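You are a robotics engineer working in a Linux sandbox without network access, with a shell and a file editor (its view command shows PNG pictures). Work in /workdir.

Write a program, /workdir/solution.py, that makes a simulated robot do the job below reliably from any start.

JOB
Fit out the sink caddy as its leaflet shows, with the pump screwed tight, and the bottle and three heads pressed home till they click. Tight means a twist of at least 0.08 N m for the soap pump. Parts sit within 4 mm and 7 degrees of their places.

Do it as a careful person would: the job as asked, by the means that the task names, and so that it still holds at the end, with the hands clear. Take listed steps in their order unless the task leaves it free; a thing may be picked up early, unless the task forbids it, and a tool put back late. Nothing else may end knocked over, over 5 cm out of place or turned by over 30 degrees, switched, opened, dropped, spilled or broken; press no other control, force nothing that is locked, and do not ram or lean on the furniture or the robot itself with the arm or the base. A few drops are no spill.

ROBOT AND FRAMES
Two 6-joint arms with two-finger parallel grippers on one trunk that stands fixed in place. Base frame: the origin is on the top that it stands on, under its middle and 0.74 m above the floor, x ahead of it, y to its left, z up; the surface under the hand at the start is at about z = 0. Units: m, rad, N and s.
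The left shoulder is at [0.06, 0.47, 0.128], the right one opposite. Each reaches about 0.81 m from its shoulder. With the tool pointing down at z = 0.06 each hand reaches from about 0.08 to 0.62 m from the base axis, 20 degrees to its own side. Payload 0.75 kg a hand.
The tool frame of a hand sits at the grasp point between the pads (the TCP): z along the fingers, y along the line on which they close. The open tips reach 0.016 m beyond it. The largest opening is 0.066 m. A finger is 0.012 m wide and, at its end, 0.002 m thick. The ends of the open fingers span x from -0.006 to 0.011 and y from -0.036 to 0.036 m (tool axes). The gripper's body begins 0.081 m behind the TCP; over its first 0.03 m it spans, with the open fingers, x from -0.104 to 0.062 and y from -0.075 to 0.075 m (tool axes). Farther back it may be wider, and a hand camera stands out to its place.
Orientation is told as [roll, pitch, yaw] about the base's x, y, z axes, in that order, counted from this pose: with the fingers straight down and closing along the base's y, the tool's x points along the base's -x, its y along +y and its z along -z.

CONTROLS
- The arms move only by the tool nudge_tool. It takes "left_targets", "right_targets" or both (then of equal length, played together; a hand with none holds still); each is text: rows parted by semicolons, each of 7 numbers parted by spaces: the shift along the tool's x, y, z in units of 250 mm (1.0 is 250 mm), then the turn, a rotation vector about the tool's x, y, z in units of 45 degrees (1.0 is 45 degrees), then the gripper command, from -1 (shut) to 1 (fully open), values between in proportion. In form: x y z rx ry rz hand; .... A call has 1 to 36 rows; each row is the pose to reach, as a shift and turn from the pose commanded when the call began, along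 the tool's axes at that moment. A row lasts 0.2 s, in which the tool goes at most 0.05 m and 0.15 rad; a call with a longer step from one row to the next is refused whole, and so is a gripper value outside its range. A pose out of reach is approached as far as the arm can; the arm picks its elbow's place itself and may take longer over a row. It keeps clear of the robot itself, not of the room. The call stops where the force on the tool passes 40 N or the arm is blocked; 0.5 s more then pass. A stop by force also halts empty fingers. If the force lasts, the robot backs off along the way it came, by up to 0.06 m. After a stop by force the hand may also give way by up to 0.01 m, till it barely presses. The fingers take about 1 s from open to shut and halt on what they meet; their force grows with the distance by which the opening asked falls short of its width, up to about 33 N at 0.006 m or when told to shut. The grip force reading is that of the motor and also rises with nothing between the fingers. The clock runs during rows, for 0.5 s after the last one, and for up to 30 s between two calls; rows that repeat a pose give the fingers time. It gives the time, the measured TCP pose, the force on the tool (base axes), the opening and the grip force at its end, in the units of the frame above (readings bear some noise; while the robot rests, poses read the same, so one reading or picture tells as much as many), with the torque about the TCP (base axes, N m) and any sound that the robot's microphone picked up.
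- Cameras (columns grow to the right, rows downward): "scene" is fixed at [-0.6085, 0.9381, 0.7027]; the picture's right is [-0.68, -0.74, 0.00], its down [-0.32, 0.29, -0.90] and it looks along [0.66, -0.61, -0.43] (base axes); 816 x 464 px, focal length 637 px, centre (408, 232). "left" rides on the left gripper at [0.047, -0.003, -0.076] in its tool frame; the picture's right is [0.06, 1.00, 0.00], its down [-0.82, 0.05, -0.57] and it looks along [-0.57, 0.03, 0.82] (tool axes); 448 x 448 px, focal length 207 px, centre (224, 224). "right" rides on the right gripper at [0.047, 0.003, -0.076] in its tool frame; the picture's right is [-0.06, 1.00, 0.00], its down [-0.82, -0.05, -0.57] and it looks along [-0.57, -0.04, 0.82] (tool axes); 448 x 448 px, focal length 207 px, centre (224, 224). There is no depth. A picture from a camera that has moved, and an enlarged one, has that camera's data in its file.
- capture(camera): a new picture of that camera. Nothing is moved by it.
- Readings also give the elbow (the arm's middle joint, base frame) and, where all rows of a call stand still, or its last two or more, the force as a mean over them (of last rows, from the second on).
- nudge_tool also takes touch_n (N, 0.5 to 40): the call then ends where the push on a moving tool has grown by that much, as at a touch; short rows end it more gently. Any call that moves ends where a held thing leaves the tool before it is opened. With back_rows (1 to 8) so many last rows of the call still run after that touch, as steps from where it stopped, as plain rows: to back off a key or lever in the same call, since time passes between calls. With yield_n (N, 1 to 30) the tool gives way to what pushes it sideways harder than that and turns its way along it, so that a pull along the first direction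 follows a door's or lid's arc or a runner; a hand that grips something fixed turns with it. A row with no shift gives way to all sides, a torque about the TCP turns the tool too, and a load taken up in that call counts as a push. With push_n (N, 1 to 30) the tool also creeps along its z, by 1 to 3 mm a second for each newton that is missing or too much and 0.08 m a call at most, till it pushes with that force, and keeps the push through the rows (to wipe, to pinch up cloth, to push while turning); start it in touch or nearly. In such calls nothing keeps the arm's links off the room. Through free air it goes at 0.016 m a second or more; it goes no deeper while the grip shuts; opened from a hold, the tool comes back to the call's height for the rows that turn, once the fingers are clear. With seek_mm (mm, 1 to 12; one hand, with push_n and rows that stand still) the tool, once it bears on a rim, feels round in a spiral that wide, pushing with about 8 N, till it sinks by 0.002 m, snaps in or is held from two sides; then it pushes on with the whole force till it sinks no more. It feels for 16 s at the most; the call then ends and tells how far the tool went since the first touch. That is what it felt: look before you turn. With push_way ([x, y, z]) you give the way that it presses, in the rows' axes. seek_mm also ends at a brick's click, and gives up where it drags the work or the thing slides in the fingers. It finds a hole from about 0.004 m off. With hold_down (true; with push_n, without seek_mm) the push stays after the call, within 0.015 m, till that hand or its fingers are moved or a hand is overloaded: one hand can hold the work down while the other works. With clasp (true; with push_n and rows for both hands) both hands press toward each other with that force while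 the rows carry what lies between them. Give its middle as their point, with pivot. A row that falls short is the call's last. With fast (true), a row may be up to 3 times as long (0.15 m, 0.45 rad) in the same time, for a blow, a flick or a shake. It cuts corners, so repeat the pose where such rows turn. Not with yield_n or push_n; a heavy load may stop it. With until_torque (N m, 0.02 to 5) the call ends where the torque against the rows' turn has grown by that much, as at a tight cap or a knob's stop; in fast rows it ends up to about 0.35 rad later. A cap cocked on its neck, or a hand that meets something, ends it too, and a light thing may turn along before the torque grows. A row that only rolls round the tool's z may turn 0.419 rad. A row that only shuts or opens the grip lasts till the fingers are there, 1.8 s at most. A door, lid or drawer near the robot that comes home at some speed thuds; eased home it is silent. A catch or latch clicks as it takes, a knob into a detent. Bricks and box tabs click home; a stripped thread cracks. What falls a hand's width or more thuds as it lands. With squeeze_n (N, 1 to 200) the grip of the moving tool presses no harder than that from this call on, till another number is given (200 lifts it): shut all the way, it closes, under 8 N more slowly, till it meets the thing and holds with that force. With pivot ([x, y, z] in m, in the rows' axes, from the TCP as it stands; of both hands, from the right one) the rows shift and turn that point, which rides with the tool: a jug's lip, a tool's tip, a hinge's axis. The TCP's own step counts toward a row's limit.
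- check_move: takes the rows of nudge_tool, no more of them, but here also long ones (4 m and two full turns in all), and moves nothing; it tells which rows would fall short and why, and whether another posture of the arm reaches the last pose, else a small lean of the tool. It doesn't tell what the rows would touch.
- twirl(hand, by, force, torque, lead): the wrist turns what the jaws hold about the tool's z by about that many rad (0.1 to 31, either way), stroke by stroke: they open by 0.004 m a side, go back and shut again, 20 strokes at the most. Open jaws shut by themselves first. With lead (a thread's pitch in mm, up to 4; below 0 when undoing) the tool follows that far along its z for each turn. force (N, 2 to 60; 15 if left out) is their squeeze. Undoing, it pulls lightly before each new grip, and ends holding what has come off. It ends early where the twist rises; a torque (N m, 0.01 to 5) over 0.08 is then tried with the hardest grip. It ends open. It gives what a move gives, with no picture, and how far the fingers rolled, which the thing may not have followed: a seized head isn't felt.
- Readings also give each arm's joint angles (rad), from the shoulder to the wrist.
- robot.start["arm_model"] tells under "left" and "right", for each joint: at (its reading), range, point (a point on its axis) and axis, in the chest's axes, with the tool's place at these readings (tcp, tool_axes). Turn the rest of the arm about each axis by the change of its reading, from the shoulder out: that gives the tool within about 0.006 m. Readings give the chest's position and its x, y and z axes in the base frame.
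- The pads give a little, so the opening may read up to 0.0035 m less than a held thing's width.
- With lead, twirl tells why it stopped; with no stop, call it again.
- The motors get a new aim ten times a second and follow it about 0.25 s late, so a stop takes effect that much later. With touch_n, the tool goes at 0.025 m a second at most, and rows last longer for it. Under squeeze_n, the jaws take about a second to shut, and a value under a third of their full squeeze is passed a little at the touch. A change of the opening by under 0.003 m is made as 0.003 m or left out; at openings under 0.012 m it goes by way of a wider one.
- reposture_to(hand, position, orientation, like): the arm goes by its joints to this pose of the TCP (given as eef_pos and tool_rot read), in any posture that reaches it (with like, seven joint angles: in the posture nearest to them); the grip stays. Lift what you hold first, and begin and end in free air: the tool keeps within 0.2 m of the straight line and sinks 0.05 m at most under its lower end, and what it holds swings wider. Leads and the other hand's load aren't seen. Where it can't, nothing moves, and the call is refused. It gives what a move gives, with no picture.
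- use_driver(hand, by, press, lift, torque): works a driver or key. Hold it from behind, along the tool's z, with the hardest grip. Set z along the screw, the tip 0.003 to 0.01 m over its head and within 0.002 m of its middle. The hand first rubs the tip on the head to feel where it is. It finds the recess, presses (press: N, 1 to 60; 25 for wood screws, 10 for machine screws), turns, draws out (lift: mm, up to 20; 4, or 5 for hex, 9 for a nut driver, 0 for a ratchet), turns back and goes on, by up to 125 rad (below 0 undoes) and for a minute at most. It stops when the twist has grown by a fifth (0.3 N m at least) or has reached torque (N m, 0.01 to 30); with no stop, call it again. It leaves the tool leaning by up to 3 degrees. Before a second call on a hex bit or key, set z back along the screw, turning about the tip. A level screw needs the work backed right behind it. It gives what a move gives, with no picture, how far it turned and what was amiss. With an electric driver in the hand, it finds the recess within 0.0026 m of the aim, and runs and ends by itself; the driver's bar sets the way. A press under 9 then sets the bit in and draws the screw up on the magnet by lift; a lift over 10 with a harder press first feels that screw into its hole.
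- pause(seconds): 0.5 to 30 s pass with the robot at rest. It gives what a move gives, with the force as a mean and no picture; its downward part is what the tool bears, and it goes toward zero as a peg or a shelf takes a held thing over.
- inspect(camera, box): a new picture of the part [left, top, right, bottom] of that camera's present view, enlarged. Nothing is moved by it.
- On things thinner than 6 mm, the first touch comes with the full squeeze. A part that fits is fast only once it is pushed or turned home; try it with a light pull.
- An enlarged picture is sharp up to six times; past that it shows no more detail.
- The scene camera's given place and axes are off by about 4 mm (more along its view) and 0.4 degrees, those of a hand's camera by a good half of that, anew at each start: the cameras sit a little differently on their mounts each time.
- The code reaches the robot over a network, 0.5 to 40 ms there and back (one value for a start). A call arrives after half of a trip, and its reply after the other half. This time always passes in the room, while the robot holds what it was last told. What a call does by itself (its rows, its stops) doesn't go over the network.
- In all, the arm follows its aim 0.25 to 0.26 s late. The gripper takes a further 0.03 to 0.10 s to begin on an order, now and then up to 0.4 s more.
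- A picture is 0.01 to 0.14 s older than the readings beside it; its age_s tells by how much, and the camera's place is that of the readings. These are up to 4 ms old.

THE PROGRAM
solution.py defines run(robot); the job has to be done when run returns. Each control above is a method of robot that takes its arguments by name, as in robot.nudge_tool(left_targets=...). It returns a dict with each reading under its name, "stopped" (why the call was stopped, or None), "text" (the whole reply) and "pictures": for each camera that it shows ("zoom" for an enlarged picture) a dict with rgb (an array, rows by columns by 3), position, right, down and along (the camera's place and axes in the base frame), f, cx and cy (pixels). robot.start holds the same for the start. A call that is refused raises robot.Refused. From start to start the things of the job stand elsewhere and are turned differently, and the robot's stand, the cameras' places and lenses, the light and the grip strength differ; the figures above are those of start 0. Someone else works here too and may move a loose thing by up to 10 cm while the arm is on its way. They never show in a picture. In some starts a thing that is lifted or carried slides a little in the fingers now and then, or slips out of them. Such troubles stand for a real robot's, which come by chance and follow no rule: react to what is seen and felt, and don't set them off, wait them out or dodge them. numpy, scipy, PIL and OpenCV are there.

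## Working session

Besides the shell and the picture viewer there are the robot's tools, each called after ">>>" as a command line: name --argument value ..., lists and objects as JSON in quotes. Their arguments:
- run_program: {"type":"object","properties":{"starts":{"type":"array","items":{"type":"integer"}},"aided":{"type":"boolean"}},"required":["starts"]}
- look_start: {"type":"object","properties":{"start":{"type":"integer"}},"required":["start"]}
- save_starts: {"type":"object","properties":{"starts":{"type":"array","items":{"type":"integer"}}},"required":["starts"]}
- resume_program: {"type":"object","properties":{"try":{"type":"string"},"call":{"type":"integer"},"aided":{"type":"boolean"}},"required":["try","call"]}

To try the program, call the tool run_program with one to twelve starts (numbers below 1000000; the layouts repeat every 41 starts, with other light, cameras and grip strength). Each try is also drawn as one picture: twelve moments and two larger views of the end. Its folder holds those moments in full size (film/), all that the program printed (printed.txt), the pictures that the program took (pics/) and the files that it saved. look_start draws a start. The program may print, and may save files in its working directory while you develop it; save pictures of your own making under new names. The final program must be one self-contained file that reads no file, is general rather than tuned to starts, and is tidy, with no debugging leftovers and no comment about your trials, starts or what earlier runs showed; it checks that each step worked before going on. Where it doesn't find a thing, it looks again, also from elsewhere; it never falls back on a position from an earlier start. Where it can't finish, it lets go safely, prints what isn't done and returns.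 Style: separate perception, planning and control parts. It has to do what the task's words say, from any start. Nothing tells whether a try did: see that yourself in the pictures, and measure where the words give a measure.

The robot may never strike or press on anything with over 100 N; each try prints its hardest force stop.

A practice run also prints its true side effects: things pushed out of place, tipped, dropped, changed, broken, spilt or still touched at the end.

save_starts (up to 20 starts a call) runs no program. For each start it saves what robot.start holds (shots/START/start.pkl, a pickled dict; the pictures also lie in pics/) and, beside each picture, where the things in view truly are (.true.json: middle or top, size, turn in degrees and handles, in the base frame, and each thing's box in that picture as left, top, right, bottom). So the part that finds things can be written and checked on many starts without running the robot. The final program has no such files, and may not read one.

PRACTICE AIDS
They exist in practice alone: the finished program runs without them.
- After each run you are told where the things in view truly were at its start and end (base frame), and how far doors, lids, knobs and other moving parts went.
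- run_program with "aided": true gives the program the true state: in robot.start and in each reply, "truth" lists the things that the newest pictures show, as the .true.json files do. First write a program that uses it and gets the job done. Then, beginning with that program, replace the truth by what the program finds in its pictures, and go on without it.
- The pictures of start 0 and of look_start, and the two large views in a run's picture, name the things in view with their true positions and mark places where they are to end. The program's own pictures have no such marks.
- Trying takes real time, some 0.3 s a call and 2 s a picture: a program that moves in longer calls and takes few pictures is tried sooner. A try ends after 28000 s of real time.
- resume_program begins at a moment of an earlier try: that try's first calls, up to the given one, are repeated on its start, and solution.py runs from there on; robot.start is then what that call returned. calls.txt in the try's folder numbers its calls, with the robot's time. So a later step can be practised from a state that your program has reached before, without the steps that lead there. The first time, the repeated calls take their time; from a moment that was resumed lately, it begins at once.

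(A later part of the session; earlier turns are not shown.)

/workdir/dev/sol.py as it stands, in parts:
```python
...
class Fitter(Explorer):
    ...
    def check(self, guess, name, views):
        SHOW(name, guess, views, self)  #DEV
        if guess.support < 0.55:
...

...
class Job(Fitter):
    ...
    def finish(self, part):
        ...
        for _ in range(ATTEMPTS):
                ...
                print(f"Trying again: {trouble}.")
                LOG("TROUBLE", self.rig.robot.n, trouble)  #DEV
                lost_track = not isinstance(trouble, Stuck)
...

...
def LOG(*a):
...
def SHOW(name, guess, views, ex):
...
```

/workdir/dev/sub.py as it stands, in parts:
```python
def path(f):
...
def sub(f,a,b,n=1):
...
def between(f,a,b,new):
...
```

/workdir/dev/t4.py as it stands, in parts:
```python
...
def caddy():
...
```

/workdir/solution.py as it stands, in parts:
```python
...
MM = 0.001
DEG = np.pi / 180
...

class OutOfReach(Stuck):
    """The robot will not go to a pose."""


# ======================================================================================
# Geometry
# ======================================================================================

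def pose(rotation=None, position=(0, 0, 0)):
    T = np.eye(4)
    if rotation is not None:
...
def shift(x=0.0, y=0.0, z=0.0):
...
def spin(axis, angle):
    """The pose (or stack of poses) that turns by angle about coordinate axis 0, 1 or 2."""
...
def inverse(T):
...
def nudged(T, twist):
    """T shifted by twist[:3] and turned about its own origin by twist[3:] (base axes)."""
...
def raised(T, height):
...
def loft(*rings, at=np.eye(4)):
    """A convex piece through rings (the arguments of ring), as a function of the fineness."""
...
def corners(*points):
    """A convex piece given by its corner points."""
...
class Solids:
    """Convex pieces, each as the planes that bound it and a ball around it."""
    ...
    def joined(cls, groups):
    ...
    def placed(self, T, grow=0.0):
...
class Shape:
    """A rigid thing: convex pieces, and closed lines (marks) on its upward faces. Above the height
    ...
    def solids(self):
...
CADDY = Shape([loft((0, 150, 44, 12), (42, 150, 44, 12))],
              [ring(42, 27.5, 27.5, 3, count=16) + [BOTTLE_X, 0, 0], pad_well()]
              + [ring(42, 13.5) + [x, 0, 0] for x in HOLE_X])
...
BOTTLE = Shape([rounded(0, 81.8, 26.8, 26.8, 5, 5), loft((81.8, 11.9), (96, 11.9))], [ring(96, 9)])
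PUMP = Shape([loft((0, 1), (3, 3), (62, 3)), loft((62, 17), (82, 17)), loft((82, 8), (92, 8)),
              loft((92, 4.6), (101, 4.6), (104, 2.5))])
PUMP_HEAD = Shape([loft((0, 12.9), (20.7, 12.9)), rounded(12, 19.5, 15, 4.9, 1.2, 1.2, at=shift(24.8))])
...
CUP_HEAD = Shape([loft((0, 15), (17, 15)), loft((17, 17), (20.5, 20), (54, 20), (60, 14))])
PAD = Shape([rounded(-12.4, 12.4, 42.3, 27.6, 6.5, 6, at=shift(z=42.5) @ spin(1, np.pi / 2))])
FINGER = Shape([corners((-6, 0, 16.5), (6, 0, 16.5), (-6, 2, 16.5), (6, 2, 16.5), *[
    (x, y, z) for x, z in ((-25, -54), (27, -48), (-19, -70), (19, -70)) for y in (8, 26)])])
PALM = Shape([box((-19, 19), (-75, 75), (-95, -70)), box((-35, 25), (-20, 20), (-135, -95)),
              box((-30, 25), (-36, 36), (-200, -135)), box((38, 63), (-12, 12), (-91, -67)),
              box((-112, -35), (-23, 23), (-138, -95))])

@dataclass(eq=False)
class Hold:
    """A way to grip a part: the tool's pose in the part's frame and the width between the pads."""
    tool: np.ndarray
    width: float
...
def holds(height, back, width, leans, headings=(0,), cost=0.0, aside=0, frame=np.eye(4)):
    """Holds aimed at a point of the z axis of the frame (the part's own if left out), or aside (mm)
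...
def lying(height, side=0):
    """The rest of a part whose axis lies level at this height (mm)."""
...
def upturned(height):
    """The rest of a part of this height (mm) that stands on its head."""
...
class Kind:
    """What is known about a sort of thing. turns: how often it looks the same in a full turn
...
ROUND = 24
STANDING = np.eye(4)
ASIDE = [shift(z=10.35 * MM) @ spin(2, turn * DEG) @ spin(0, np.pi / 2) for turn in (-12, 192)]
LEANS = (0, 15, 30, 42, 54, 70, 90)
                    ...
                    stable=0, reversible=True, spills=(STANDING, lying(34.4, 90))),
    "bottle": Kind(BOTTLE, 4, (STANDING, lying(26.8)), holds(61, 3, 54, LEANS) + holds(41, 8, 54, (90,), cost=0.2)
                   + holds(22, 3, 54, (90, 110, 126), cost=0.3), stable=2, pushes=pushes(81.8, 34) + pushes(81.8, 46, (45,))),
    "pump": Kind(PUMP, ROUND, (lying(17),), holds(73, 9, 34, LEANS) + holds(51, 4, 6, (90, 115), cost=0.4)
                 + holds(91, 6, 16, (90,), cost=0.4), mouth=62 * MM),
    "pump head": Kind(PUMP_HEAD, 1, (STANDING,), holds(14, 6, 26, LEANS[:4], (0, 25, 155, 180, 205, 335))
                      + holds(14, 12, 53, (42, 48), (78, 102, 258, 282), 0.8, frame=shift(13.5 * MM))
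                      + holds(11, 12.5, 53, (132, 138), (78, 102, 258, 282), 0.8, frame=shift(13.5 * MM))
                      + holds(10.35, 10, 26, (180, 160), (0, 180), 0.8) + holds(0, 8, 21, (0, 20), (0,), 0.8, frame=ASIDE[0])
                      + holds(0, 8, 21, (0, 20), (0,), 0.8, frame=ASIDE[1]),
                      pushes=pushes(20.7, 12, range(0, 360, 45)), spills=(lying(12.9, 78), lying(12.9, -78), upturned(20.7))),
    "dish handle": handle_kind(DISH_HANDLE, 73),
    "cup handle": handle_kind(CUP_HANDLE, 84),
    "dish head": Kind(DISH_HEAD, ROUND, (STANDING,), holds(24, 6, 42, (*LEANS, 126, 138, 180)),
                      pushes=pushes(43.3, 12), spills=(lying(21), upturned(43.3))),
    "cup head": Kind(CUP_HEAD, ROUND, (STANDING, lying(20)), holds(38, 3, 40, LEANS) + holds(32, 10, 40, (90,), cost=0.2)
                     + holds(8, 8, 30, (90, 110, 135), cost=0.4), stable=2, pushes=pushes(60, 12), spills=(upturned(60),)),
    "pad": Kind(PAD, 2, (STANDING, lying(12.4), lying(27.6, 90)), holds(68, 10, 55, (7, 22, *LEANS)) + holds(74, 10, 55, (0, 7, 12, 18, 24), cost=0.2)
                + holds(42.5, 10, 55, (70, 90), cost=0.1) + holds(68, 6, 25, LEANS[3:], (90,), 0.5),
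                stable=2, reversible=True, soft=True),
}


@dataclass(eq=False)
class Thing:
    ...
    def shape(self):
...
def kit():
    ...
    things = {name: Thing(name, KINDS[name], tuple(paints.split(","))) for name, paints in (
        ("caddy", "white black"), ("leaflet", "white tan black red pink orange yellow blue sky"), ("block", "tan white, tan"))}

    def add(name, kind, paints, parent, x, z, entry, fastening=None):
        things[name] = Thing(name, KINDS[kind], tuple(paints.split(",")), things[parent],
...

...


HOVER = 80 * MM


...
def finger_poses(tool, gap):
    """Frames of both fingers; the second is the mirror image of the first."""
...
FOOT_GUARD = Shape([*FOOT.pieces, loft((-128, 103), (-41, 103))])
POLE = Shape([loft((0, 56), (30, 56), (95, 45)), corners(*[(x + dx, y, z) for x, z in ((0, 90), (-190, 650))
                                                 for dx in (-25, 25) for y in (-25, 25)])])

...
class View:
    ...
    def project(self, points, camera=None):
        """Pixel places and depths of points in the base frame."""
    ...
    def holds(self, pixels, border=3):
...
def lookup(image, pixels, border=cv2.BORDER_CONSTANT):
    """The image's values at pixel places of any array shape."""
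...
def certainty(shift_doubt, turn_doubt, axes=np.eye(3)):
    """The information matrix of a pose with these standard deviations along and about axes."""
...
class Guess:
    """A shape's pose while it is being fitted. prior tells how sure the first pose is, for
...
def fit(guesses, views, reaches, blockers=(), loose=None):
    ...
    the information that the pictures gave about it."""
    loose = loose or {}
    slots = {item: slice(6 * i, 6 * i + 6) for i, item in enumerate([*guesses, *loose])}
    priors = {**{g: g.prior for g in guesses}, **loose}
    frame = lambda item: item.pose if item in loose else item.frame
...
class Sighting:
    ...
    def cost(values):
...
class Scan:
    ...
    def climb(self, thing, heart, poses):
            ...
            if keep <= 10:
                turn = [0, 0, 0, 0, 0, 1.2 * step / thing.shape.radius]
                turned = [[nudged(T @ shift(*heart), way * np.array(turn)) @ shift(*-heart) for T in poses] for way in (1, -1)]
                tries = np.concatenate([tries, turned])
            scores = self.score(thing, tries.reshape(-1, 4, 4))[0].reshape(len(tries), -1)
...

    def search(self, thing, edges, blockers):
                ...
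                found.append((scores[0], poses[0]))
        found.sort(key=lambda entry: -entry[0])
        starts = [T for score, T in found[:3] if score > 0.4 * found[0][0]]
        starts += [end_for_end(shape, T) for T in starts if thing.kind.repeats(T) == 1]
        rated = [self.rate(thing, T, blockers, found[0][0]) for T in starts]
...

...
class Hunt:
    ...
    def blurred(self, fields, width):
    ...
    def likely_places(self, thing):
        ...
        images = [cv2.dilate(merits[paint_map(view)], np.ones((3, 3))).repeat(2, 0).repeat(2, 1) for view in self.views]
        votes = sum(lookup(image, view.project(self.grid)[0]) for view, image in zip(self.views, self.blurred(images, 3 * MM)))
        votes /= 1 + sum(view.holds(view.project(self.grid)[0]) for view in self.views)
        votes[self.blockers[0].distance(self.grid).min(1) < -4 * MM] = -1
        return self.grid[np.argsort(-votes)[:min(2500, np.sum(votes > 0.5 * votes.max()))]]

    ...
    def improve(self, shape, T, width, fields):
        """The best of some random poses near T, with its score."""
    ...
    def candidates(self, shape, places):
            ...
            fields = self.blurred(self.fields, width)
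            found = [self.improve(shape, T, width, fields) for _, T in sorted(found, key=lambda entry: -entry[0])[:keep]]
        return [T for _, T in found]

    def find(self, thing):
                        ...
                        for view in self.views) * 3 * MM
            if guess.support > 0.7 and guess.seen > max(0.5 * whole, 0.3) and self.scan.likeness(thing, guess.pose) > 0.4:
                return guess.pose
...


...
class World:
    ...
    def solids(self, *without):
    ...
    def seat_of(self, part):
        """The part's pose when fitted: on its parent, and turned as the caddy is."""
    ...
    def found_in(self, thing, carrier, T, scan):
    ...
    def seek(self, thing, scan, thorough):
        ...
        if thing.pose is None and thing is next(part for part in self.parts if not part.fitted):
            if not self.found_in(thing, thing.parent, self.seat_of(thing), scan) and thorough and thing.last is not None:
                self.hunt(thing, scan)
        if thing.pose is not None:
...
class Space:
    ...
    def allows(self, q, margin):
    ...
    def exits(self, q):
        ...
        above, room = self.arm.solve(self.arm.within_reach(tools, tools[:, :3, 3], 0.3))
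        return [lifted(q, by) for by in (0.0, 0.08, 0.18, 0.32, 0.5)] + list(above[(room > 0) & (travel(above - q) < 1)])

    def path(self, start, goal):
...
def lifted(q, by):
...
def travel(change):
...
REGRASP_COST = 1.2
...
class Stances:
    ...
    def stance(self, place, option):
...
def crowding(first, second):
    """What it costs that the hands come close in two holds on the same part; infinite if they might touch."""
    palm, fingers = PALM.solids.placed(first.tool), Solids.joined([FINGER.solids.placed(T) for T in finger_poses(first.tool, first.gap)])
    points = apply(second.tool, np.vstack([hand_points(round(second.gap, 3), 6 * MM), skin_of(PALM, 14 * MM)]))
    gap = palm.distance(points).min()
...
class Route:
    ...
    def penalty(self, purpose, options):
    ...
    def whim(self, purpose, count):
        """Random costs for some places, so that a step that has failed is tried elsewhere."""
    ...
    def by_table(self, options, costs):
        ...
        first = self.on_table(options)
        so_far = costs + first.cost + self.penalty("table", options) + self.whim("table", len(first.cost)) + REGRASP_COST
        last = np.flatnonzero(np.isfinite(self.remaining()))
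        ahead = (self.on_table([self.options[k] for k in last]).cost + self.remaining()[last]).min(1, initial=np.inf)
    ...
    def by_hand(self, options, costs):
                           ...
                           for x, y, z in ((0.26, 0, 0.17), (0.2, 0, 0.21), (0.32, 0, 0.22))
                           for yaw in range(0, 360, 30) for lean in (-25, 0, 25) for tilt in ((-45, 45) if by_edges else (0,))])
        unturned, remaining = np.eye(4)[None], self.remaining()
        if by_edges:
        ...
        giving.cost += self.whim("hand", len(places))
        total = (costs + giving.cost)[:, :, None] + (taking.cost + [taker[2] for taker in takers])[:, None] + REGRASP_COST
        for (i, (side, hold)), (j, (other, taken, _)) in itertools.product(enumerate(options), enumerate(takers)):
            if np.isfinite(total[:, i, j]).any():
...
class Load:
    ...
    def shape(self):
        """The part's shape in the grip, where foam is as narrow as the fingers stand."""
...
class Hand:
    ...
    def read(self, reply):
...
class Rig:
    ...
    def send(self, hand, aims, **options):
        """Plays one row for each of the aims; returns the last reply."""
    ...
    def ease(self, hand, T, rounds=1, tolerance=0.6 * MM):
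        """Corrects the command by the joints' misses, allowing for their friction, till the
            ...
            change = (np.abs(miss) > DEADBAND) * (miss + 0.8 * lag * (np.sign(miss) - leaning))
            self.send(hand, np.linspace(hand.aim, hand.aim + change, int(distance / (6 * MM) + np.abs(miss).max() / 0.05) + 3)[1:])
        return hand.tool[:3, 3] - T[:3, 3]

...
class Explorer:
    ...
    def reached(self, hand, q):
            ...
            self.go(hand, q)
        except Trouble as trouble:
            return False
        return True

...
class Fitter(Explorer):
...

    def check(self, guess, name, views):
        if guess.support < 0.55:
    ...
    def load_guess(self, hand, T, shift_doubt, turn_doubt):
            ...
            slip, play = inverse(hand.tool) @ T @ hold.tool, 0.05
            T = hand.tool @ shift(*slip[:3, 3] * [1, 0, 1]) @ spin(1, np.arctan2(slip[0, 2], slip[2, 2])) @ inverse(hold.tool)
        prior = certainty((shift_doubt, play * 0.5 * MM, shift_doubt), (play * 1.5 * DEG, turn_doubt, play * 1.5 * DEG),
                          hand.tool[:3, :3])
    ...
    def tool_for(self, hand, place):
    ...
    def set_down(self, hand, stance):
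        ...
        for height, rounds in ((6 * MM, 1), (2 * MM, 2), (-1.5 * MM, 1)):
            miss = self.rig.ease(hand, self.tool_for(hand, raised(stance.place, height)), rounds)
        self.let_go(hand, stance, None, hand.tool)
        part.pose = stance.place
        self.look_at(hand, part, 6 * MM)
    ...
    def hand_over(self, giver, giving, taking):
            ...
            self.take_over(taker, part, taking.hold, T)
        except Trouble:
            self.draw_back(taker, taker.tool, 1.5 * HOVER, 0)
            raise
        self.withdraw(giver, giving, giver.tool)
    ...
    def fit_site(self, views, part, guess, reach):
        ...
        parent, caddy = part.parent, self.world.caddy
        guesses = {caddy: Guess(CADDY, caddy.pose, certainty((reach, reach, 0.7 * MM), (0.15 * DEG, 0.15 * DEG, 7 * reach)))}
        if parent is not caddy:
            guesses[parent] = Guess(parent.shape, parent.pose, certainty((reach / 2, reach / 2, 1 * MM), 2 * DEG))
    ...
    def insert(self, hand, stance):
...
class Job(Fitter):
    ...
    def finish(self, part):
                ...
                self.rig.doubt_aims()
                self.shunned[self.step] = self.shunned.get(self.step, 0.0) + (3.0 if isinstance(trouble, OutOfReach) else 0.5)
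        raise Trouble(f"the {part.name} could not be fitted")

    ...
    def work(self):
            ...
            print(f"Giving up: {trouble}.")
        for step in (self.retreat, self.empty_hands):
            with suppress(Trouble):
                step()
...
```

```bash
cd /workdir && cat dev/devtools.py; ls runs/070_start46 | head -40; cat dev/sub.py
```

```text
# ---- dev only ----
import pickle, time, os, sys, glob, json
np.set_printoptions(suppress=True, precision=2, linewidth=200)


class Log:
    def __init__(s, robot):
        s.robot = robot; s.start = robot.start; s.Refused = robot.Refused; s.n = 0; s.log = []; s.keep('start', {}, robot.start, 0)

    def keep(s, name, kw, r, dt):
        r = dict(r); r['pictures'] = {c: {k: v for k, v in p.items() if k != 'rgb'} for c, p in r.get('pictures', {}).items()}
        s.log.append((s.n, name, kw, r, dt))

    def __getattr__(s, name):
        def f(**kw):
            t = time.time(); r = getattr(s.robot, name)(**kw); s.n += 1; s.keep(name, kw, r, time.time() - t); return r
        return f

    def save(s):
        pickle.dump(s.log, open('log.pkl', 'wb'))


def overlay(view, items, scale=2, blockers=(), robot=False, crop=None):
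    im = cv2.resize(view.rgb[..., ::-1], None, fx=scale, fy=scale, interpolation=cv2.INTER_CUBIC)
    for k, (shape, T) in enumerate(items):
        pts = apply(T, shape.outline(T, view.eye, max(1 * MM, 5 / scale * view.pixel_size(T[:3, 3])))[0])
        if not len(pts): continue
        seen = view.shows(pts, blockers) if not robot else np.ones(len(pts), bool)
        for u, s in zip(view.project(pts)[0], seen):
            if view.holds(u, 0): cv2.circle(im, tuple(((u + .5) * scale * 16 - 8).astype(int)), 14, (0, 0, 255) if s else (255, 128, 0), -1, cv2.LINE_AA, 4)
    return im


REC = []; KEPT = []


def dump(rig, groups, name='st.pkl', **extra):
    st = [(v[0].station.camera, v[0].station.joints, v[0].station.gaps, [(w.rgb, w.focal, w.centre) for w in v]) for v in groups]
    pickle.dump((st, REC, rig.robot.start, dict(errors={s: h.arm.errors for s, h in rig.hands.items()}, **extra)), open(name, 'wb'))


def true_poses(TT, colours=None):
    """poses of the kit from a truth list (dev only)"""
    P = {}; pads = 0; divs = 0
    for t in TT:
        n = t['name']; c = np.array(t['centre']); Y = spin(2, t['yaw'] * DEG)
        name = {'sink caddy': 'caddy', 'packing block': 'block', 'caddy leaflet': 'leaflet', 'dish soap bottle': 'bottle', 'soap pump': 'pump', 'pump head': 'pump head', 'dish brush handle': 'dish handle', 'cup brush handle': 'cup handle', 'dish brush head': 'dish head', 'cup brush head': 'cup head'}.get(n)
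        if n == 'washing-up pad': name = ('blue', 'yellow', 'red')[pads] + ' pad'; pads += 1
        if n == 'caddy divider': name = ('first', 'second')[divs] + ' divider'; divs += 1
        K = KINDS[name.split()[-1] if name.endswith(('pad', 'divider')) else name]
        R = Y @ (spin(2, TRUE_TURN.get(name.split()[-1] if 'pad' in name else name, 0) * DEG) @ (lying(0) if t['tilt'] > 45 else np.eye(4)))
        R[:3, 3] = c - apply(R, K.shape.centre); P[name] = R
    return P


TRUE_TURN = {'pump': 180, 'bottle': 0, 'cup head': 180}


SHOTS = [0]


def LOG(*a):
    with open('log.txt', 'a') as f: print(*a, file=f)


def SHOW(name, guess, views, ex):
    SHOTS[0] += 1; d = twist_between(guess.first, guess.frame)
    LOG('  [%d] %s sup %.2f seen %.0f moved %s mm %s deg' % (SHOTS[0], name, guess.support, guess.seen * 1e3, (d[:3] * 1e3).round(1), (d[3:] / DEG).round(1)))
    os.makedirs('see', exist_ok=True); W = ex.world; flat = lambda S: (S.planes.astype('f4'), S.sizes, S.centres, S.radii)
    thing = next(t for t in W.things.values() if name.startswith(t.name) and not name.startswith(t.name + " head"))
    pickle.dump(dict(name=thing.name, scale=np.ptp(guess.shape.points, axis=0) / np.ptp(thing.shape.points, axis=0), first=guess.first @ shift(*-guess.pivot), pose=guess.pose, prior=guess.prior, pivot=guess.pivot,
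                     views=[(cv2.imencode('.jpg', v.rgb, [1, 97])[1], v.focal, v.centre, v.station.pose, flat(v.station.robot)) for v in views],
                     others={t.name: t.pose for t in W.present(thing)}, tools=[h.tool for h in ex.hands]), open('see/%03d.pkl' % SHOTS[0], 'wb'))


def SNAP(ex, hand, tag):
    SHOTS[0] += 1; os.makedirs('see', exist_ok=True); LOG('  [%d] snap %s' % (SHOTS[0], tag))
    p = apply(hand.tool, 0.03 * UP) + 0.07 * np.vstack([np.eye(3), -np.eye(3)])
    cv2.imwrite('see/%03d.jpg' % SHOTS[0], np.vstack([cv2.resize(ex.rig.close_up(ex.rig.station('scene'), p).rgb[..., ::-1], (788, 448)), np.pad(ex.rig.picture(ex.rig.station(hand.side)).rgb[..., ::-1], ((0, 0), (0, 340), (0, 0)))]))


class Counted:
    def __init__(s, robot, n=0, start=None):
        s.robot = robot; s.start = start or robot.start; s.Refused = robot.Refused; s.n = n; s.sounds = []; s.truths = []; s.last = robot.start; s.keys = set(s.start) | {'text', 'stopped', 'left_mean force', 'right_mean force'}

    def __getattr__(s, name):
        def f(**kw):
            s.n += 1; r = getattr(s.robot, name)(**kw)
            if 'left_eef_pos' in r: s.last = r
            new = {k: v for k, v in r.items() if k not in s.keys and not any(w in k for w in ('truth', 'times;', 'allow a turn', 'taken', 'so far'))}
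            if 'heard' in r: s.sounds.append(r['heard'])
            if r.get('truth'): s.truth = r['truth']; s.truths.append((s.n, r['truth']))
            if r['stopped'] or new: LOG('   call', s.n, name, r['stopped'], new)
            return r
        return f


def checkpoint(ex, tag):
    R = ex.rig.robot; W = ex.world
    S = dict(n=R.n, clicks=(ex.rig.clicks, ex.rig.pops, ex.unheard), start=R.start, edges=tuple(W.edges), surveys=ex.surveys, things={n: (t.pose, t.rider_of and t.rider_of.name, t.packed, t.fitted, t.fast) for n, t in W.things.items()},
             hands={h.side: (h.arm.errors, h.q, h.gap, h.aim, h.opening, h.adrift, h.load and (h.load.part.name, (h.load.hold.tool, h.load.hold.width), h.load.pose, h.load.gap)) for h in ex.hands})
    pickle.dump(S, open('cp_%d.pkl' % R.n, 'wb')); LOG('CHECKPOINT', tag, R.n, 't', R.last['t'], 'cpu %.0f' % time.process_time())


def restore(robot, cls):
    """dev/resume.txt holds the checkpoint file to go on from"""
    if robot.start['t'] < 1: return cls(Counted(robot)), False
    S = pickle.load(open('/workdir/' + open('/workdir/dev/resume.txt').read().strip(), 'rb')); ex = cls(Counted(robot, S['n'], S['start'])); load_state(ex, S); return ex, True


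def load_state(ex, S):
    W = ex.world; W.edges = Edges(*S['edges']) if len(S['edges']) == 4 else Edges(-0.07, 0.68, *S['edges']); ex.surveys = S.get('surveys', 1)
    for n, (T, r, *more) in S['things'].items():
        t = W.things[n]; t.sought = True; t.pose = T; t.rider_of = r and W.things[r]
        if more: t.packed, t.fitted, t.fast = (more + [False])[:3]
        else: t.fitted = bool(t.parent) and t.rider_of is t.parent
    for h in ex.hands:
        e, h.q, h.gap, h.aim, h.opening, h.adrift, l = S['hands'][h.side]; h.arm.set_errors(e)
        h.load = l and Load(W.things[l[0]], next((k for k in W.things[l[0]].kind.holds if np.allclose(k.tool, l[1][0])), Hold(*l[1])), l[2], l[3])
    ex.rig.clicks, ex.rig.pops, ex.unheard = S.get("clicks", (S.get("latches", 0), 0, 0)); ex.remap()


def MOVE(hand, reply):
    with open('moves.pkl', 'ab') as f: pickle.dump((hand.side, hand.aim, hand.q, hand.arm.droop(hand.q), hand.arm.jacobian(hand.q).T @ np.r_[hand.force, reply[hand.side + '_wrist_torque']], hand.force, bool(hand.load)), f)


def run(robot):
    cv2.setNumThreads(1); job, resumed = restore(robot, Job)
    if resumed: job.prepare = lambda: None
    job.work()
    print(*job.rig.robot.sounds)
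    checkpoint(job, 'end')
    job.rig.robot.capture(camera='scene'); pickle.dump(job.rig.robot.truths, open('truths.pkl', 'wb'))
    LOG('END', job.rig.robot.n, job.rig.robot.last['t'], 'cpu %.0f' % time.process_time())
calls.txt
cp_1048.pkl
cp_1067.pkl
cp_1096.pkl
cp_1144.pkl
cp_117.pkl
cp_1215.pkl
cp_131.pkl
cp_166.pkl
cp_180.pkl
cp_215.pkl
cp_228.pkl
cp_250.pkl
cp_286.pkl
cp_360.pkl
cp_372.pkl
cp_395.pkl
cp_427.pkl
cp_563.pkl
cp_577.pkl
cp_609.pkl
cp_643.pkl
cp_660.pkl
cp_698.pkl
cp_714.pkl
cp_749.pkl
cp_764.pkl
cp_798.pkl
cp_812.pkl
cp_850.pkl
cp_869.pkl
cp_901.pkl
cp_948.pkl
cp_967.pkl
cp_997.pkl
film
film.png
log.txt
moves.pkl
pics
def path(f):
    if not f.endswith('.py'): f += '.py'
    return '/workdir/dev/' + (f if f.startswith('dev') else 'src/' + f)
def sub(f,a,b,n=1):
    p=path(f); s=open(p).read(); assert s.count(a)>=1,(f,a); s=s.replace(a,b) if n==0 else s.replace(a,b,n); open(p,'w').write(s)
def between(f,a,b,new):
    p=path(f); s=open(p).read(); i=s.index(a); j=s.index(b,i) if b else len(s); open(p,'w').write(s[:i]+new+s[j:])
```

```bash
cd /workdir && grep -n 'TROUBLE\|CHECKPOINT\|call ' runs/070_start46/log.txt | cut -c1-200 | head -70
```

```text
39:CHECKPOINT first divider 117 t 174.9 cpu 20
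44:   call 121 check_move None {'every row is in reach': ''}
49:CHECKPOINT picked 131 t 205.3 cpu 26
75:CHECKPOINT released 166 t 258.5 cpu 27
76:CHECKPOINT second divider 166 t 258.5 cpu 27
81:   call 171 check_move None {'every row is in reach': ''}
86:CHECKPOINT picked 180 t 280.5 cpu 32
112:CHECKPOINT released 215 t 334.1 cpu 33
113:CHECKPOINT bottle 215 t 334.1 cpu 33
117:   call 219 check_move None {'every row is in reach': ''}
122:CHECKPOINT picked 228 t 358.4 cpu 40
131:   call 241 check_move None {'every row is in reach': ''}
136:CHECKPOINT picked 250 t 387.5 cpu 42
157:   call 276 nudge_tool None {'heard': 'snap'}
165:CHECKPOINT released 286 t 443.5 cpu 43
166:CHECKPOINT pump 286 t 443.5 cpu 43
170:   call 291 check_move None {'every row is in reach': ''}
173:TROUBLE 297 the fingers met something on their way in
186:CHECKPOINT pump 360 t 532.2 cpu 51
190:   call 363 check_move None {'every row is in reach': ''}
195:CHECKPOINT picked 372 t 552.7 cpu 57
204:   call 386 check_move None {'every row is in reach': ''}
209:CHECKPOINT picked 395 t 582.3 cpu 60
229:CHECKPOINT released 427 t 621.6 cpu 61
233:   call 432 check_move None {'every row is in reach': ''}
286:   call 517 nudge_tool None {'heard': 'pop'}
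298:   call 532 check_move None {'every row is in reach': ''}
308:   call 551 nudge_tool None {'heard': 'snap'}
316:CHECKPOINT pump head 563 t 818.1 cpu 63
320:   call 568 check_move None {'every row is in reach': ''}
325:CHECKPOINT picked 577 t 843.9 cpu 68
340:   call 593 nudge_tool None {'heard': 'pop'}
345:   call 597 nudge_tool None {'heard': 'snap'}
354:CHECKPOINT released 609 t 884.1 cpu 70
357:   call 613 check_move None {'every row is in reach': ''}
361:   call 622 nudge_tool None {'heard': 'snap'}
371:   call 632 nudge_tool stopped in row 3 (left hand): the force on the tool passed its limit at 42 N (the readings are from after the stop); the commanded pose is now the measured one {'stopped in 
378:CHECKPOINT dish handle 643 t 925.9 cpu 71
382:   call 648 check_move None {'every row is in reach': ''}
387:CHECKPOINT picked 660 t 952.2 cpu 74
412:CHECKPOINT released 698 t 1010.8 cpu 76
413:CHECKPOINT cup handle 698 t 1010.8 cpu 76
417:   call 704 check_move None {'every row is in reach': ''}
422:CHECKPOINT picked 714 t 1036.8 cpu 79
446:CHECKPOINT released 749 t 1089.8 cpu 80
447:CHECKPOINT dish head 749 t 1089.8 cpu 80
451:   call 753 check_move None {'every row is in reach': ''}
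456:CHECKPOINT picked 764 t 1112.3 cpu 83
475:   call 788 nudge_tool None {'heard': 'snap'}
484:CHECKPOINT released 798 t 1153.8 cpu 84
485:CHECKPOINT cup head 798 t 1153.8 cpu 84
489:   call 802 check_move None {'every row is in reach': ''}
494:CHECKPOINT picked 812 t 1175.2 cpu 87
513:   call 840 nudge_tool None {'heard': 'snap'}
522:CHECKPOINT released 850 t 1219.0 cpu 88
523:CHECKPOINT blue pad 850 t 1219.0 cpu 88
527:   call 854 check_move None {'every row is in reach': ''}
532:CHECKPOINT picked 869 t 1249.3 cpu 91
541:   call 884 check_move None {'every row is in reach': ''}
546:CHECKPOINT picked 901 t 1293.1 cpu 94
581:CHECKPOINT released 948 t 1375.5 cpu 96
582:CHECKPOINT yellow pad 948 t 1375.5 cpu 96
586:   call 952 check_move None {'every row is in reach': ''}
591:CHECKPOINT picked 967 t 1401.7 cpu 99
600:   call 982 check_move None {'every row is in reach': ''}
605:CHECKPOINT picked 997 t 1446.1 cpu 101
641:CHECKPOINT released 1048 t 1543.6 cpu 103
642:CHECKPOINT red pad 1048 t 1543.6 cpu 103
646:   call 1054 check_move None {'every row is in reach': ''}
651:CHECKPOINT picked 1067 t 1575.9 cpu 106
```

```bash
cd /workdir && grep -n -B12 'TROUBLE' runs/070_start43/log.txt | cut -c1-260 | head -40; echo ------; grep -n -B14 -A3 'TROUBLE' runs/070_start42/log.txt | cut -c1-200 | head -40
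```

```text
247-   turn 0.3 [390.85 -47.4  115.11] [2. 3. 6.] 0.03
248-   turn 0 [389.74 -49.08 111.98] [-0.22  0.88  9.83] -0.04
249-   turn 0 [389.73 -49.1  111.95] [-1.51 -0.59  6.88] 0.0
250-   turn 0.15 [389.62 -49.   111.95] [-0.9 -0.1  6.5] 0.04
251-   turn 0.3 [389.54 -48.68 111.76] [0.1 0.  7.1] 0.04
252-   turn 0.3 [389.44 -48.2  111.56] [1.  1.5 9.7] 0.01
253-   turn 0.3 [389.52 -48.   111.45] [1.3 2.7 5. ] 0.04
254-   turn 0.3 [389.63 -47.7  111.35] [1.4 2.  2.6] 0.02
255-   turn 0.3 [390.11 -47.5  111.31] [1.8 2.3 5.4] 0.09
256-   turn 0.3 [390.4  -47.31 111.13] [2.  2.9 5.4] 0.18
257-   turn 0.3 [390.44 -47.43 109.75] [3.7 4.  5.9] 0.39
258-   call 427 nudge_tool None {'right hand out of reach, approached as far as the arm can': "row 1 (row 1: the arm can't take that pose from this posture; short by 0.0 m and 0.052 rad)"}
259:TROUBLE 427 the arm fell short of a pose
------
505-   bear 2.0 [-0.47 -0.58 16.52] [ 0.5 -1.7 -0.2] 0.0367
506-   bear 2.0 [-0.81 -0.21 13.81] [0.9 0.  0.1] 0.0367
507-   bear 2.0 [ 0.05 -0.71 12.14] [ 1.  -1.3  1.1] 0.0367
508-   bear 2.0 [-0.84  0.17  9.61] [-0.7  0.1 -0.5] 0.0367
509-   bear 2.0 [ 0.31 -0.36  7.13] [ 0.7 -1.7  1. ] 0.0367
510-   bear 2.0 [0.52 0.41 4.72] [-1.6  0.4  0.2] 0.0367
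511-   bear 2.0 [-0.5   0.64  1.32] [-0.8  2.6 -0.5] 0.0367
512-   bear 2.0 [ 1.73 -1.71  0.74] [ 0.8 -2.   3.8] 0.0367
513-  [133] snap down
514-  [134] caddy sup 0.91 seen 1224 moved [-0.1 -0.   0. ] mm [0. 0. 0.] deg
515-  [135] caddy sup 0.91 seen 2111 moved [-0.1  0.2  0.6] mm [ 0.   0.3 -0. ] deg
516-  [136] blue pad sup 0.83 seen 570 moved [ 0.7 -1.7  0.2] mm [-2.8 -1.1 -0.6] deg
517-   misfit [0.02 3.25 2.72]
518-CHECKPOINT released 794 t 1182.9 cpu 87
519:TROUBLE 794 the blue pad does not sit right yet
520-CHECKPOINT blue pad 794 t 1182.9 cpu 87
521-   reseat right lean 4 up 0.0 cost 0.06 [329.52 -50.51  87.97]
522-  [137] blue pad sup 0.98 seen 126 moved [-0.8  0.4 -0.7] mm [0.7 1.4 0.4] deg
```

```bash
cd /workdir && sed -n 316,378p runs/070_start46/log.txt | cut -c1-170; echo; sed -n 258,300p runs/070_start43/log.txt | cut -c1-150
```

```text
CHECKPOINT pump head 563 t 818.1 cpu 63
   route pump head seat 1.5
   pick left lean 42 up 0.0 cost 0.97 [ 134.01 -216.28   18.46]
  [72] pump head sup 1.00 seen 222 moved [ 1.4 -2.5  0. ] mm [-0.  0.  0.] deg
   call 568 check_move None {'every row is in reach': ''}
  [73] pump head sup 1.00 seen 220 moved [-0.3  0.4  0. ] mm [-0.  0.  0.] deg
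   eased in [0.16 0.28 0.65] [-0.7  5.3 -0.1]
   grasp gap 0.0243
  [74] pump head in the hand sup 0.95 seen 152 moved [-0.3  1.6  1.2] mm [ 0.6  0.8 -0.2] deg
CHECKPOINT picked 577 t 843.9 cpu 68
   route pump head seat 0.53
   seat left lean 42 up 0.0 cost 0.53 [421.24  39.01 141.68]
  [75] pump head in the hand sup 0.94 seen 144 moved [-0.   0.2 -0. ] mm [0.3 0.1 0.2] deg
  [76] caddy sup 1.00 seen 1514 moved [-0.5 -0.3  0. ] mm [-0. -0.  0.] deg
  [77] caddy sup 0.99 seen 1786 moved [ 0.1 -0.   0.1] mm [-0.  -0.2  0. ] deg
  [78] pump sup 0.94 seen 942 moved [ 0.9 -0.1 -0.8] mm [ 0.2 -1.2  0.4] deg
  [79] pump head sup 0.96 seen 456 moved [ 0.3 -0.1 -0. ] mm [0.4 0.6 0.9] deg
   at 4.0 [-0.1   0.36 16.28] [ 3.2 -3.3  0.4]
   at 0.0 [-0.6  -0.8  14.95] [0.6 0.  1.1]
   at -3.0 [-0.13  0.12  9.69] [ 1.1 -1.3  1.8]
   bear 2.5 [ 0.02 -0.07  8.77] [-1.  -0.7  2.2] 0.0243
   bear 2.0 [ 0.08 -0.13  8.42] [-0.3  0.2  4.5] 0.0243
   bear 3.5 [-0.02 -0.19  7.61] [0.2 0.  3.6] 0.0243
   bear 3.1 [-0.12 -0.23  6.94] [ 0.9 -0.7  7.9] 0.0243
   call 593 nudge_tool None {'heard': 'pop'}
   bear 10.0 [-0.51  0.14  5.9 ] [ 0.61 -2.2  10.7 ] 0.0243
   bear 14.0 [-0.68  0.32  5.51] [ 1.47 -3.68 15.62] 0.0243
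   bear 18.0 [-1.03  0.31  5.05] [ 1.13 -3.74 18.97] 0.0243
   bear 22.0 [-0.92  2.28 -0.51] [ 2.37 -4.94 20.99] 0.0232
   call 597 nudge_tool None {'heard': 'snap'}
   bear 26.0 [-0.82  3.01 -1.62] [-1.07 -0.84 28.21] 0.0232
   bear 0.5 [ 0.87 -0.64 -2.24] [-2.29  3.57  2.19] 0.0232
  [80] snap down
  [81] caddy sup 0.95 seen 1945 moved [-0.   0.6  0. ] mm [-0. -0. -0.] deg
  [82] caddy sup 0.98 seen 2014 moved [-0.  -0.3 -0.2] mm [-0.2 -0.1 -0.1] deg
  [83] pump sup 0.98 seen 566 moved [ 0.6 -1.5 -0.1] mm [ 0.1 -0.5  1. ] deg
  [84] pump head sup 0.98 seen 694 moved [ 0.3 -0.5 -0.2] mm [-0.4 -0.4  0.3] deg
   misfit [2.11 0.87 7.38]
CHECKPOINT released 609 t 884.1 cpu 70
   reseat left lean 29 up 0.0 cost 0.32 [420.7   36.16  73.34]
  [85] bottle sup 0.99 seen 194 moved [ 0.9 -1.1  0.1] mm [-0.  -0.3  0.8] deg
   call 613 check_move None {'every row is in reach': ''}
  [86] bottle sup 0.98 seen 194 moved [-0.1 -0.2 -0. ] mm [-0.3  0.  -0.1] deg
   eased in [ 0.76 -0.09  0.34] [-2.3  2.5  0.6]
   grasp gap 0.053
   call 622 nudge_tool None {'heard': 'snap'}
   lifted 2.5 [ -0.9  -1.2 -11.3]
   bear 2.0 [ 0.03  1.37 -0.21] [ 2.1 -1.3  7. ] 0.053
   bear 2.0 [-0.07  1.11 -0.23] [-0.9  2.5  9.2] 0.053
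   bear 10.0 [ 0.1   1.26 -0.18] [ 3.28 -2.94 14.16] 0.053
   bear 14.0 [ 0.1   1.38 -0.2 ] [ 2.5  -3.58 17.  ] 0.053
   bear 18.0 [ 0.6   1.88 -0.19] [ 0.38 -2.31 21.4 ] 0.053
   bear 22.0 [ 0.75  2.08 -0.18] [ 2.75 -5.15 26.29] 0.053
   bear 26.0 [ 0.97  2.5  -0.27] [ 0.55 -4.52 29.  ] 0.053
   bear 30.0 [ 1.04  2.7  -0.17] [ 1.55 -6.7  32.15] 0.053
   call 632 nudge_tool stopped in row 3 (left hand): the force on the tool passed its limit at 42 N (the readings are from after the stop); the commanded pose is now the 
   bear 0.5 [1.02 0.21 1.12] [ 0.88 -1.74 -8.29] 0.053
  [87] snap down
  [88] caddy sup 0.93 seen 1514 moved [ 1.2  0.3 -0. ] mm [-0.   0.  -0.4] deg
  [89] caddy sup 0.97 seen 2400 moved [-0.  -0.3 -0.1] mm [-0.1  0.2  0. ] deg
  [90] bottle sup 0.99 seen 638 moved [ 0.  -0.  -0.2] mm [-0.1  0.  -0. ] deg
   misfit [-0.45  0.28  0.7 ]
CHECKPOINT dish handle 643 t 925.9 cpu 71

   call 427 nudge_tool None {'right hand out of reach, approached as far as the arm can': "row 1 (row 1: the arm can't take that pose from this postur
TROUBLE 427 the arm fell short of a pose
   confirm caddy 0.85 5.23 0.7
   confirm leaflet 0.9 4.29 0.88
   confirm block 0.87 2.72 0.94
   confirm blue pad 0.65 0.77 0.53
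   confirm yellow pad 0.0 0 0.0
   confirm red pad 0.91 0.82 0.64
   confirm cup head 0.73 1.43 0.96
   confirm cup handle 0.91 0.97 0.95
   confirm dish head 0.76 0.73 0.65
   confirm pump 0.88 0.7 0.16
   confirm dish handle 0.9 0.81 0.9
   confirm pump head 0.77 0.55 0.52
   seek yellow pad None
   confirm caddy 0.89 12.84 0.7
   confirm leaflet 0.9 5.92 0.86
   confirm block 0.74 5.93 0.94
   confirm blue pad 0.62 1.64 0.55
   confirm yellow pad 0.85 0.29 0.64
   confirm red pad 0.9 1.65 0.62
   confirm cup head 0.73 2.69 0.97
   confirm cup handle 0.9 1.7 0.86
   confirm dish head 0.79 1.7 0.66
   confirm pump 0.85 1.5 0.17
   confirm dish handle 0.88 1.79 0.9
   confirm pump head 0.82 1.13 0.48
CHECKPOINT pump 543 t 763.5 cpu 57
CHECKPOINT released 543 t 763.5 cpu 60
CHECKPOINT pump head 543 t 763.5 cpu 60
   route pump head seat 0.39
   pick right lean 0 up 0.0 cost 0.2 [ 106.53 -207.61   20.02]
  [55] pump head sup 0.98 seen 190 moved [-0.1 -0.1  0. ] mm [-0.  -0.   0.2] deg
   call 547 check_move None {'every row is in reach': ''}
  [56] pump head sup 0.94 seen 208 moved [-0.6  0.   0. ] mm [ 0. -0.  0.] deg
   eased in [-0.26  0.2  -0.71] [-0.7  0.   1. ]
   grasp gap 0.0234
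  [57] pump head in the hand sup 0.97 seen 152 moved [0.3 0.2 1.7] mm [ 1.4  0.2 -0.1] deg
CHECKPOINT picked 556 t 792.2 cpu 66
   route pump head seat 0.19
   seat right lean 1 up 0.0 cost 0.19 [390.93 -48.12 142.83]
  [58] pump head in the hand sup 0.97 seen 156 moved [ 0.2 -0.   0.3] mm [-0.1  0.5  0.4] deg
  [59] caddy sup 0.95 seen 1097 moved [ 0.3 -0.1  0. ] mm [0. 0. 0.] deg
```

```bash
cd /workdir && cat > dev/e_tidy.py <<'E'
import sys,re; sys.path.insert(0,'dev')
from sub import *
sub('30_vision','''    loose = loose or {}
''','''    loose = loose or {}
    for g in guesses: g.views = views  #DEV
''')
s=open(path('85_skills')).read()
s=s.replace('def check(self, guess, name, views):','def check(self, guess, name):').replace('SHOW(name, guess, views, self)','SHOW(name, guess, guess.views, self)')
s,n=re.subn(r'(self\.check\(.*), views(\[1::2\])?\)\n',r'\1)\n',s); print(n)
s=s.replace('''            miss = self.rig.ease(hand, self.tool_for(hand, raised(stance.place, height)), rounds)
        LOG("   set down miss", miss * 1e3, hand.force)  #DEV
''','''            self.rig.ease(hand, self.tool_for(hand, raised(stance.place, height)), rounds)
        LOG("   set down", hand.force)  #DEV
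''')
open(path('85_skills'),'w').write(s)
sub('80_explore','''        except Trouble as trouble:
            LOG("   not reached:", trouble)  #DEV
''','''        except Trouble:
            LOG("   not reached:", sys.exc_info()[1])  #DEV
''')
sub('20_kinematics','HOVER = 80 * MM\n','''# ======================================================================================
# The arms' kinematics
# ======================================================================================

HOVER = 80 * MM
''')
between('15_parts','    "bottle": Kind(BOTTLE','    "dish handle": handle_kind','''    "bottle": Kind(BOTTLE, 4, (STANDING, lying(26.8)),
                   holds(61, 3, 54, LEANS) + holds(41, 8, 54, (90,), cost=0.2)
                   + holds(22, 3, 54, (90, 110, 126), cost=0.3),
                   stable=2, pushes=pushes(81.8, 34) + pushes(81.8, 46, (45,))),
    "pump": Kind(PUMP, ROUND, (lying(17),),
                 holds(73, 9, 34, LEANS) + holds(51, 4, 6, (90, 115), cost=0.4) + holds(91, 6, 16, (90,), cost=0.4),
                 mouth=62 * MM),
    "pump head": Kind(PUMP_HEAD, 1, (STANDING,),
                      holds(14, 6, 26, LEANS[:4], (0, 25, 155, 180, 205, 335))
                      + holds(14, 12, 53, (42, 48), (78, 102, 258, 282), 0.8, frame=shift(13.5 * MM))
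                      + holds(11, 12.5, 53, (132, 138), (78, 102, 258, 282), 0.8, frame=shift(13.5 * MM))
                      + holds(10.35, 10, 26, (180, 160), (0, 180), 0.8)
                      + holds(0, 8, 21, (0, 20), (0,), 0.8, frame=ASIDE[0])
                      + holds(0, 8, 21, (0, 20), (0,), 0.8, frame=ASIDE[1]),
                      pushes=pushes(20.7, 12, range(0, 360, 45)),
                      spills=(lying(12.9, 78), lying(12.9, -78), upturned(20.7))),
''')
between('15_parts','    "cup head": Kind(','}\n\n\n@dataclass','''    "cup head": Kind(CUP_HEAD, ROUND, (STANDING, lying(20)),
                     holds(38, 3, 40, LEANS) + holds(32, 10, 40, (90,), cost=0.2)
                     + holds(8, 8, 30, (90, 110, 135), cost=0.4),
                     stable=2, pushes=pushes(60, 12), spills=(upturned(60),)),
    "pad": Kind(PAD, 2, (STANDING, lying(12.4), lying(27.6, 90)),
                holds(68, 10, 55, (7, 22, *LEANS)) + holds(74, 10, 55, (0, 7, 12, 18, 24), cost=0.2)
                + holds(42.5, 10, 55, (70, 90), cost=0.1) + holds(68, 6, 25, LEANS[3:], (90,), 0.5),
                stable=2, reversible=True, soft=True),
''')
sub('15_parts','''        ("caddy", "white black"), ("leaflet", "white tan black red pink orange yellow blue sky"), ("block", "tan white, tan"))}''',
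'''        ("caddy", "white black"),
        ("leaflet", "white tan black red pink orange yellow blue sky"),
        ("block", "tan white, tan"))}''')
sub('15_parts','''POLE = Shape''','''POLE = Shape''') if 'POLE = Shape' in open(path('15_parts')).read() else sub('20_kinematics','''POLE = Shape([loft((0, 56), (30, 56), (95, 45)), corners(*[(x + dx, y, z) for x, z in ((0, 90), (-190, 650))
                                                 for dx in (-25, 25) for y in (-25, 25)])])''','''POLE = Shape([loft((0, 56), (30, 56), (95, 45)),
              corners(*[(x + dx, y, z) for x, z in ((0, 90), (-190, 650)) for dx in (-25, 25) for y in (-25, 25)])])''')
sub('40_detection','''                turn = [0, 0, 0, 0, 0, 1.2 * step / thing.shape.radius]
                turned = [[nudged(T @ shift(*heart), way * np.array(turn)) @ shift(*-heart) for T in poses] for way in (1, -1)]
''','''                turn = np.array([0, 0, 0, 0, 0, 1.2 * step / thing.shape.radius])
                turned = [[nudged(T @ shift(*heart), way * turn) @ shift(*-heart) for T in poses] for way in (1, -1)]
''')
sub('42_hunt','''        votes = sum(lookup(image, view.project(self.grid)[0]) for view, image in zip(self.views, self.blurred(images, 3 * MM)))
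''','''        votes = sum(lookup(image, view.project(self.grid)[0])
                    for view, image in zip(self.views, self.blurred(images, 3 * MM)))
''')
sub('42_hunt','''            found = [self.improve(shape, T, width, fields) for _, T in sorted(found, key=lambda entry: -entry[0])[:keep]]
''','''            found.sort(key=lambda entry: -entry[0])
            found = [self.improve(shape, T, width, fields) for _, T in found[:keep]]
''')
sub('42_hunt','''guess.seen > max(0.5 * whole, 0.3) and self.scan''','''guess.seen > max(0.5 * whole, 0.3) \\
                    and self.scan''')
sub('45_world','''            if not self.found_in(thing, thing.parent, self.seat_of(thing), scan) and thorough and thing.last is not None:
''','''            seated = self.found_in(thing, thing.parent, self.seat_of(thing), scan)
            if not seated and thorough and thing.last is not None:
''')
sub('50_space','''        return [lifted(q, by) for by in (0.0, 0.08, 0.18, 0.32, 0.5)] + list(above[(room > 0) & (travel(above - q) < 1)])
''','''        above = above[(room > 0) & (travel(above - q) < 1)]
        return [*(lifted(q, by) for by in (0.0, 0.08, 0.18, 0.32, 0.5)), *above]
''')
sub('55_regrasp','''    palm, fingers = PALM.solids.placed(first.tool), Solids.joined([FINGER.solids.placed(T) for T in finger_poses(first.tool, first.gap)])
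''','''    palm = PALM.solids.placed(first.tool)
    fingers = Solids.joined([FINGER.solids.placed(T) for T in finger_poses(first.tool, first.gap)])
''')
sub('55_regrasp','''        so_far = costs + first.cost + self.penalty("table", options) + self.whim("table", len(first.cost)) + REGRASP_COST
''','''        penalties = self.penalty("table", options) + self.whim("table", len(first.cost))
        so_far = costs + first.cost + penalties + REGRASP_COST
''')
sub('55_regrasp','''for yaw in range(0, 360, 30) for lean in (-25, 0, 25) for tilt in''','''for yaw in range(0, 360, 30) for lean in (-25, 0, 25)
                           for tilt in''')
sub('55_regrasp','''        total = (costs + giving.cost)[:, :, None] + (taking.cost + [taker[2] for taker in takers])[:, None] + REGRASP_COST
''','''        taking.cost += [taker[2] for taker in takers]
        total = (costs + giving.cost)[:, :, None] + taking.cost[:, None] + REGRASP_COST
''')
sub('55_regrasp','''room.min() > 0.02 and self.spaces[taking.side].allows(q, 20 * MM).all() \\''','''room.min() > 0.02 \\
            and self.spaces[taking.side].allows(q, 20 * MM).all() \\''')
sub('70_control','''            self.send(hand, np.linspace(hand.aim, hand.aim + change, int(distance / (6 * MM) + np.abs(miss).max() / 0.05) + 3)[1:])
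''','''            count = int(distance / (6 * MM) + np.abs(miss).max() / 0.05) + 3
            self.send(hand, np.linspace(hand.aim, hand.aim + change, count)[1:])
''')
sub('85_skills','''            T = hand.tool @ shift(*slip[:3, 3] * [1, 0, 1]) @ spin(1, np.arctan2(slip[0, 2], slip[2, 2])) @ inverse(hold.tool)
''','''            flat = shift(*slip[:3, 3] * [1, 0, 1]) @ spin(1, np.arctan2(slip[0, 2], slip[2, 2]))
            T = hand.tool @ flat @ inverse(hold.tool)
''')
sub('85_skills','''        guesses = {caddy: Guess(CADDY, caddy.pose, certainty((reach, reach, 0.7 * MM), (0.15 * DEG, 0.15 * DEG, 7 * reach)))}
''','''        level = certainty((reach, reach, 0.7 * MM), (0.15 * DEG, 0.15 * DEG, 7 * reach))
        guesses = {caddy: Guess(CADDY, caddy.pose, level)}
''')
sub('90_job','''                self.shunned[self.step] = self.shunned.get(self.step, 0.0) + (3.0 if isinstance(trouble, OutOfReach) else 0.5)
''','''                penalty = 3.0 if isinstance(trouble, OutOfReach) else 0.5
                self.shunned[self.step] = self.shunned.get(self.step, 0.0) + penalty
''')
sub('00_head','''class OutOfReach(Stuck):
    """The robot will not go to a pose."""
''','''class OutOfReach(Stuck):
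    """The robot will not go to a pose."""


# A computation that runs into a dead end (nothing to choose from, a singular fit) counts as trouble, too.
SETBACKS = (Trouble, ArithmeticError, LookupError, ValueError, TypeError, cv2.error)
''')
sub('90_job','except Trouble as trouble:','except SETBACKS as trouble:',0)
sub('90_job','''        for step in (self.retreat, self.empty_hands):
            with suppress(Trouble):''','''        for step in (self.retreat, self.empty_hands):
            with suppress(*SETBACKS):''')
sub('90_job','''LOG("TROUBLE", self.rig.robot.n, trouble)''','''LOG("TROUBLE", self.rig.robot.n, trouble, "" if isinstance(trouble, Trouble) else __import__("traceback").format_exc())''')
E
python3 dev/e_tidy.py && python3 dev/build.py final && python3 dev/lint.py; grep -n '#' solution.py | grep -v '# ====' | cut -c1-150
```

```text
5
2987 lines
long: []
attrs never read set()
37:# A computation that runs into a dead end (nothing to choose from, a singular fit) counts as trouble, too.
42:# Geometry
309:# The things of the job and the robot's own shape. A part's z is up when it is fitted.
545:# The arms' kinematics
707:# Perception: pictures, edges and the fitting of shapes
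901:# Perception: finding the caddy and calibrating the arms on it
1013:# Perception: finding things by their colours and silhouettes
1016:# Each paint is a line in the space of log(R/G), log(B/G) and log(G), counted from the table's colour.
1214:# Perception: finding a fallen thing in any pose
1304:# Perception: the model of the table
1507:# Planning: free space, paths and viewpoints
1718:# Planning: which hand takes a part how, and where it changes its grip on the way
1976:# Control: the two arms, their grippers and the cameras
2201:# Control: moving about and looking
2342:# Control: picking up, setting down and fitting
2801:# The job
```

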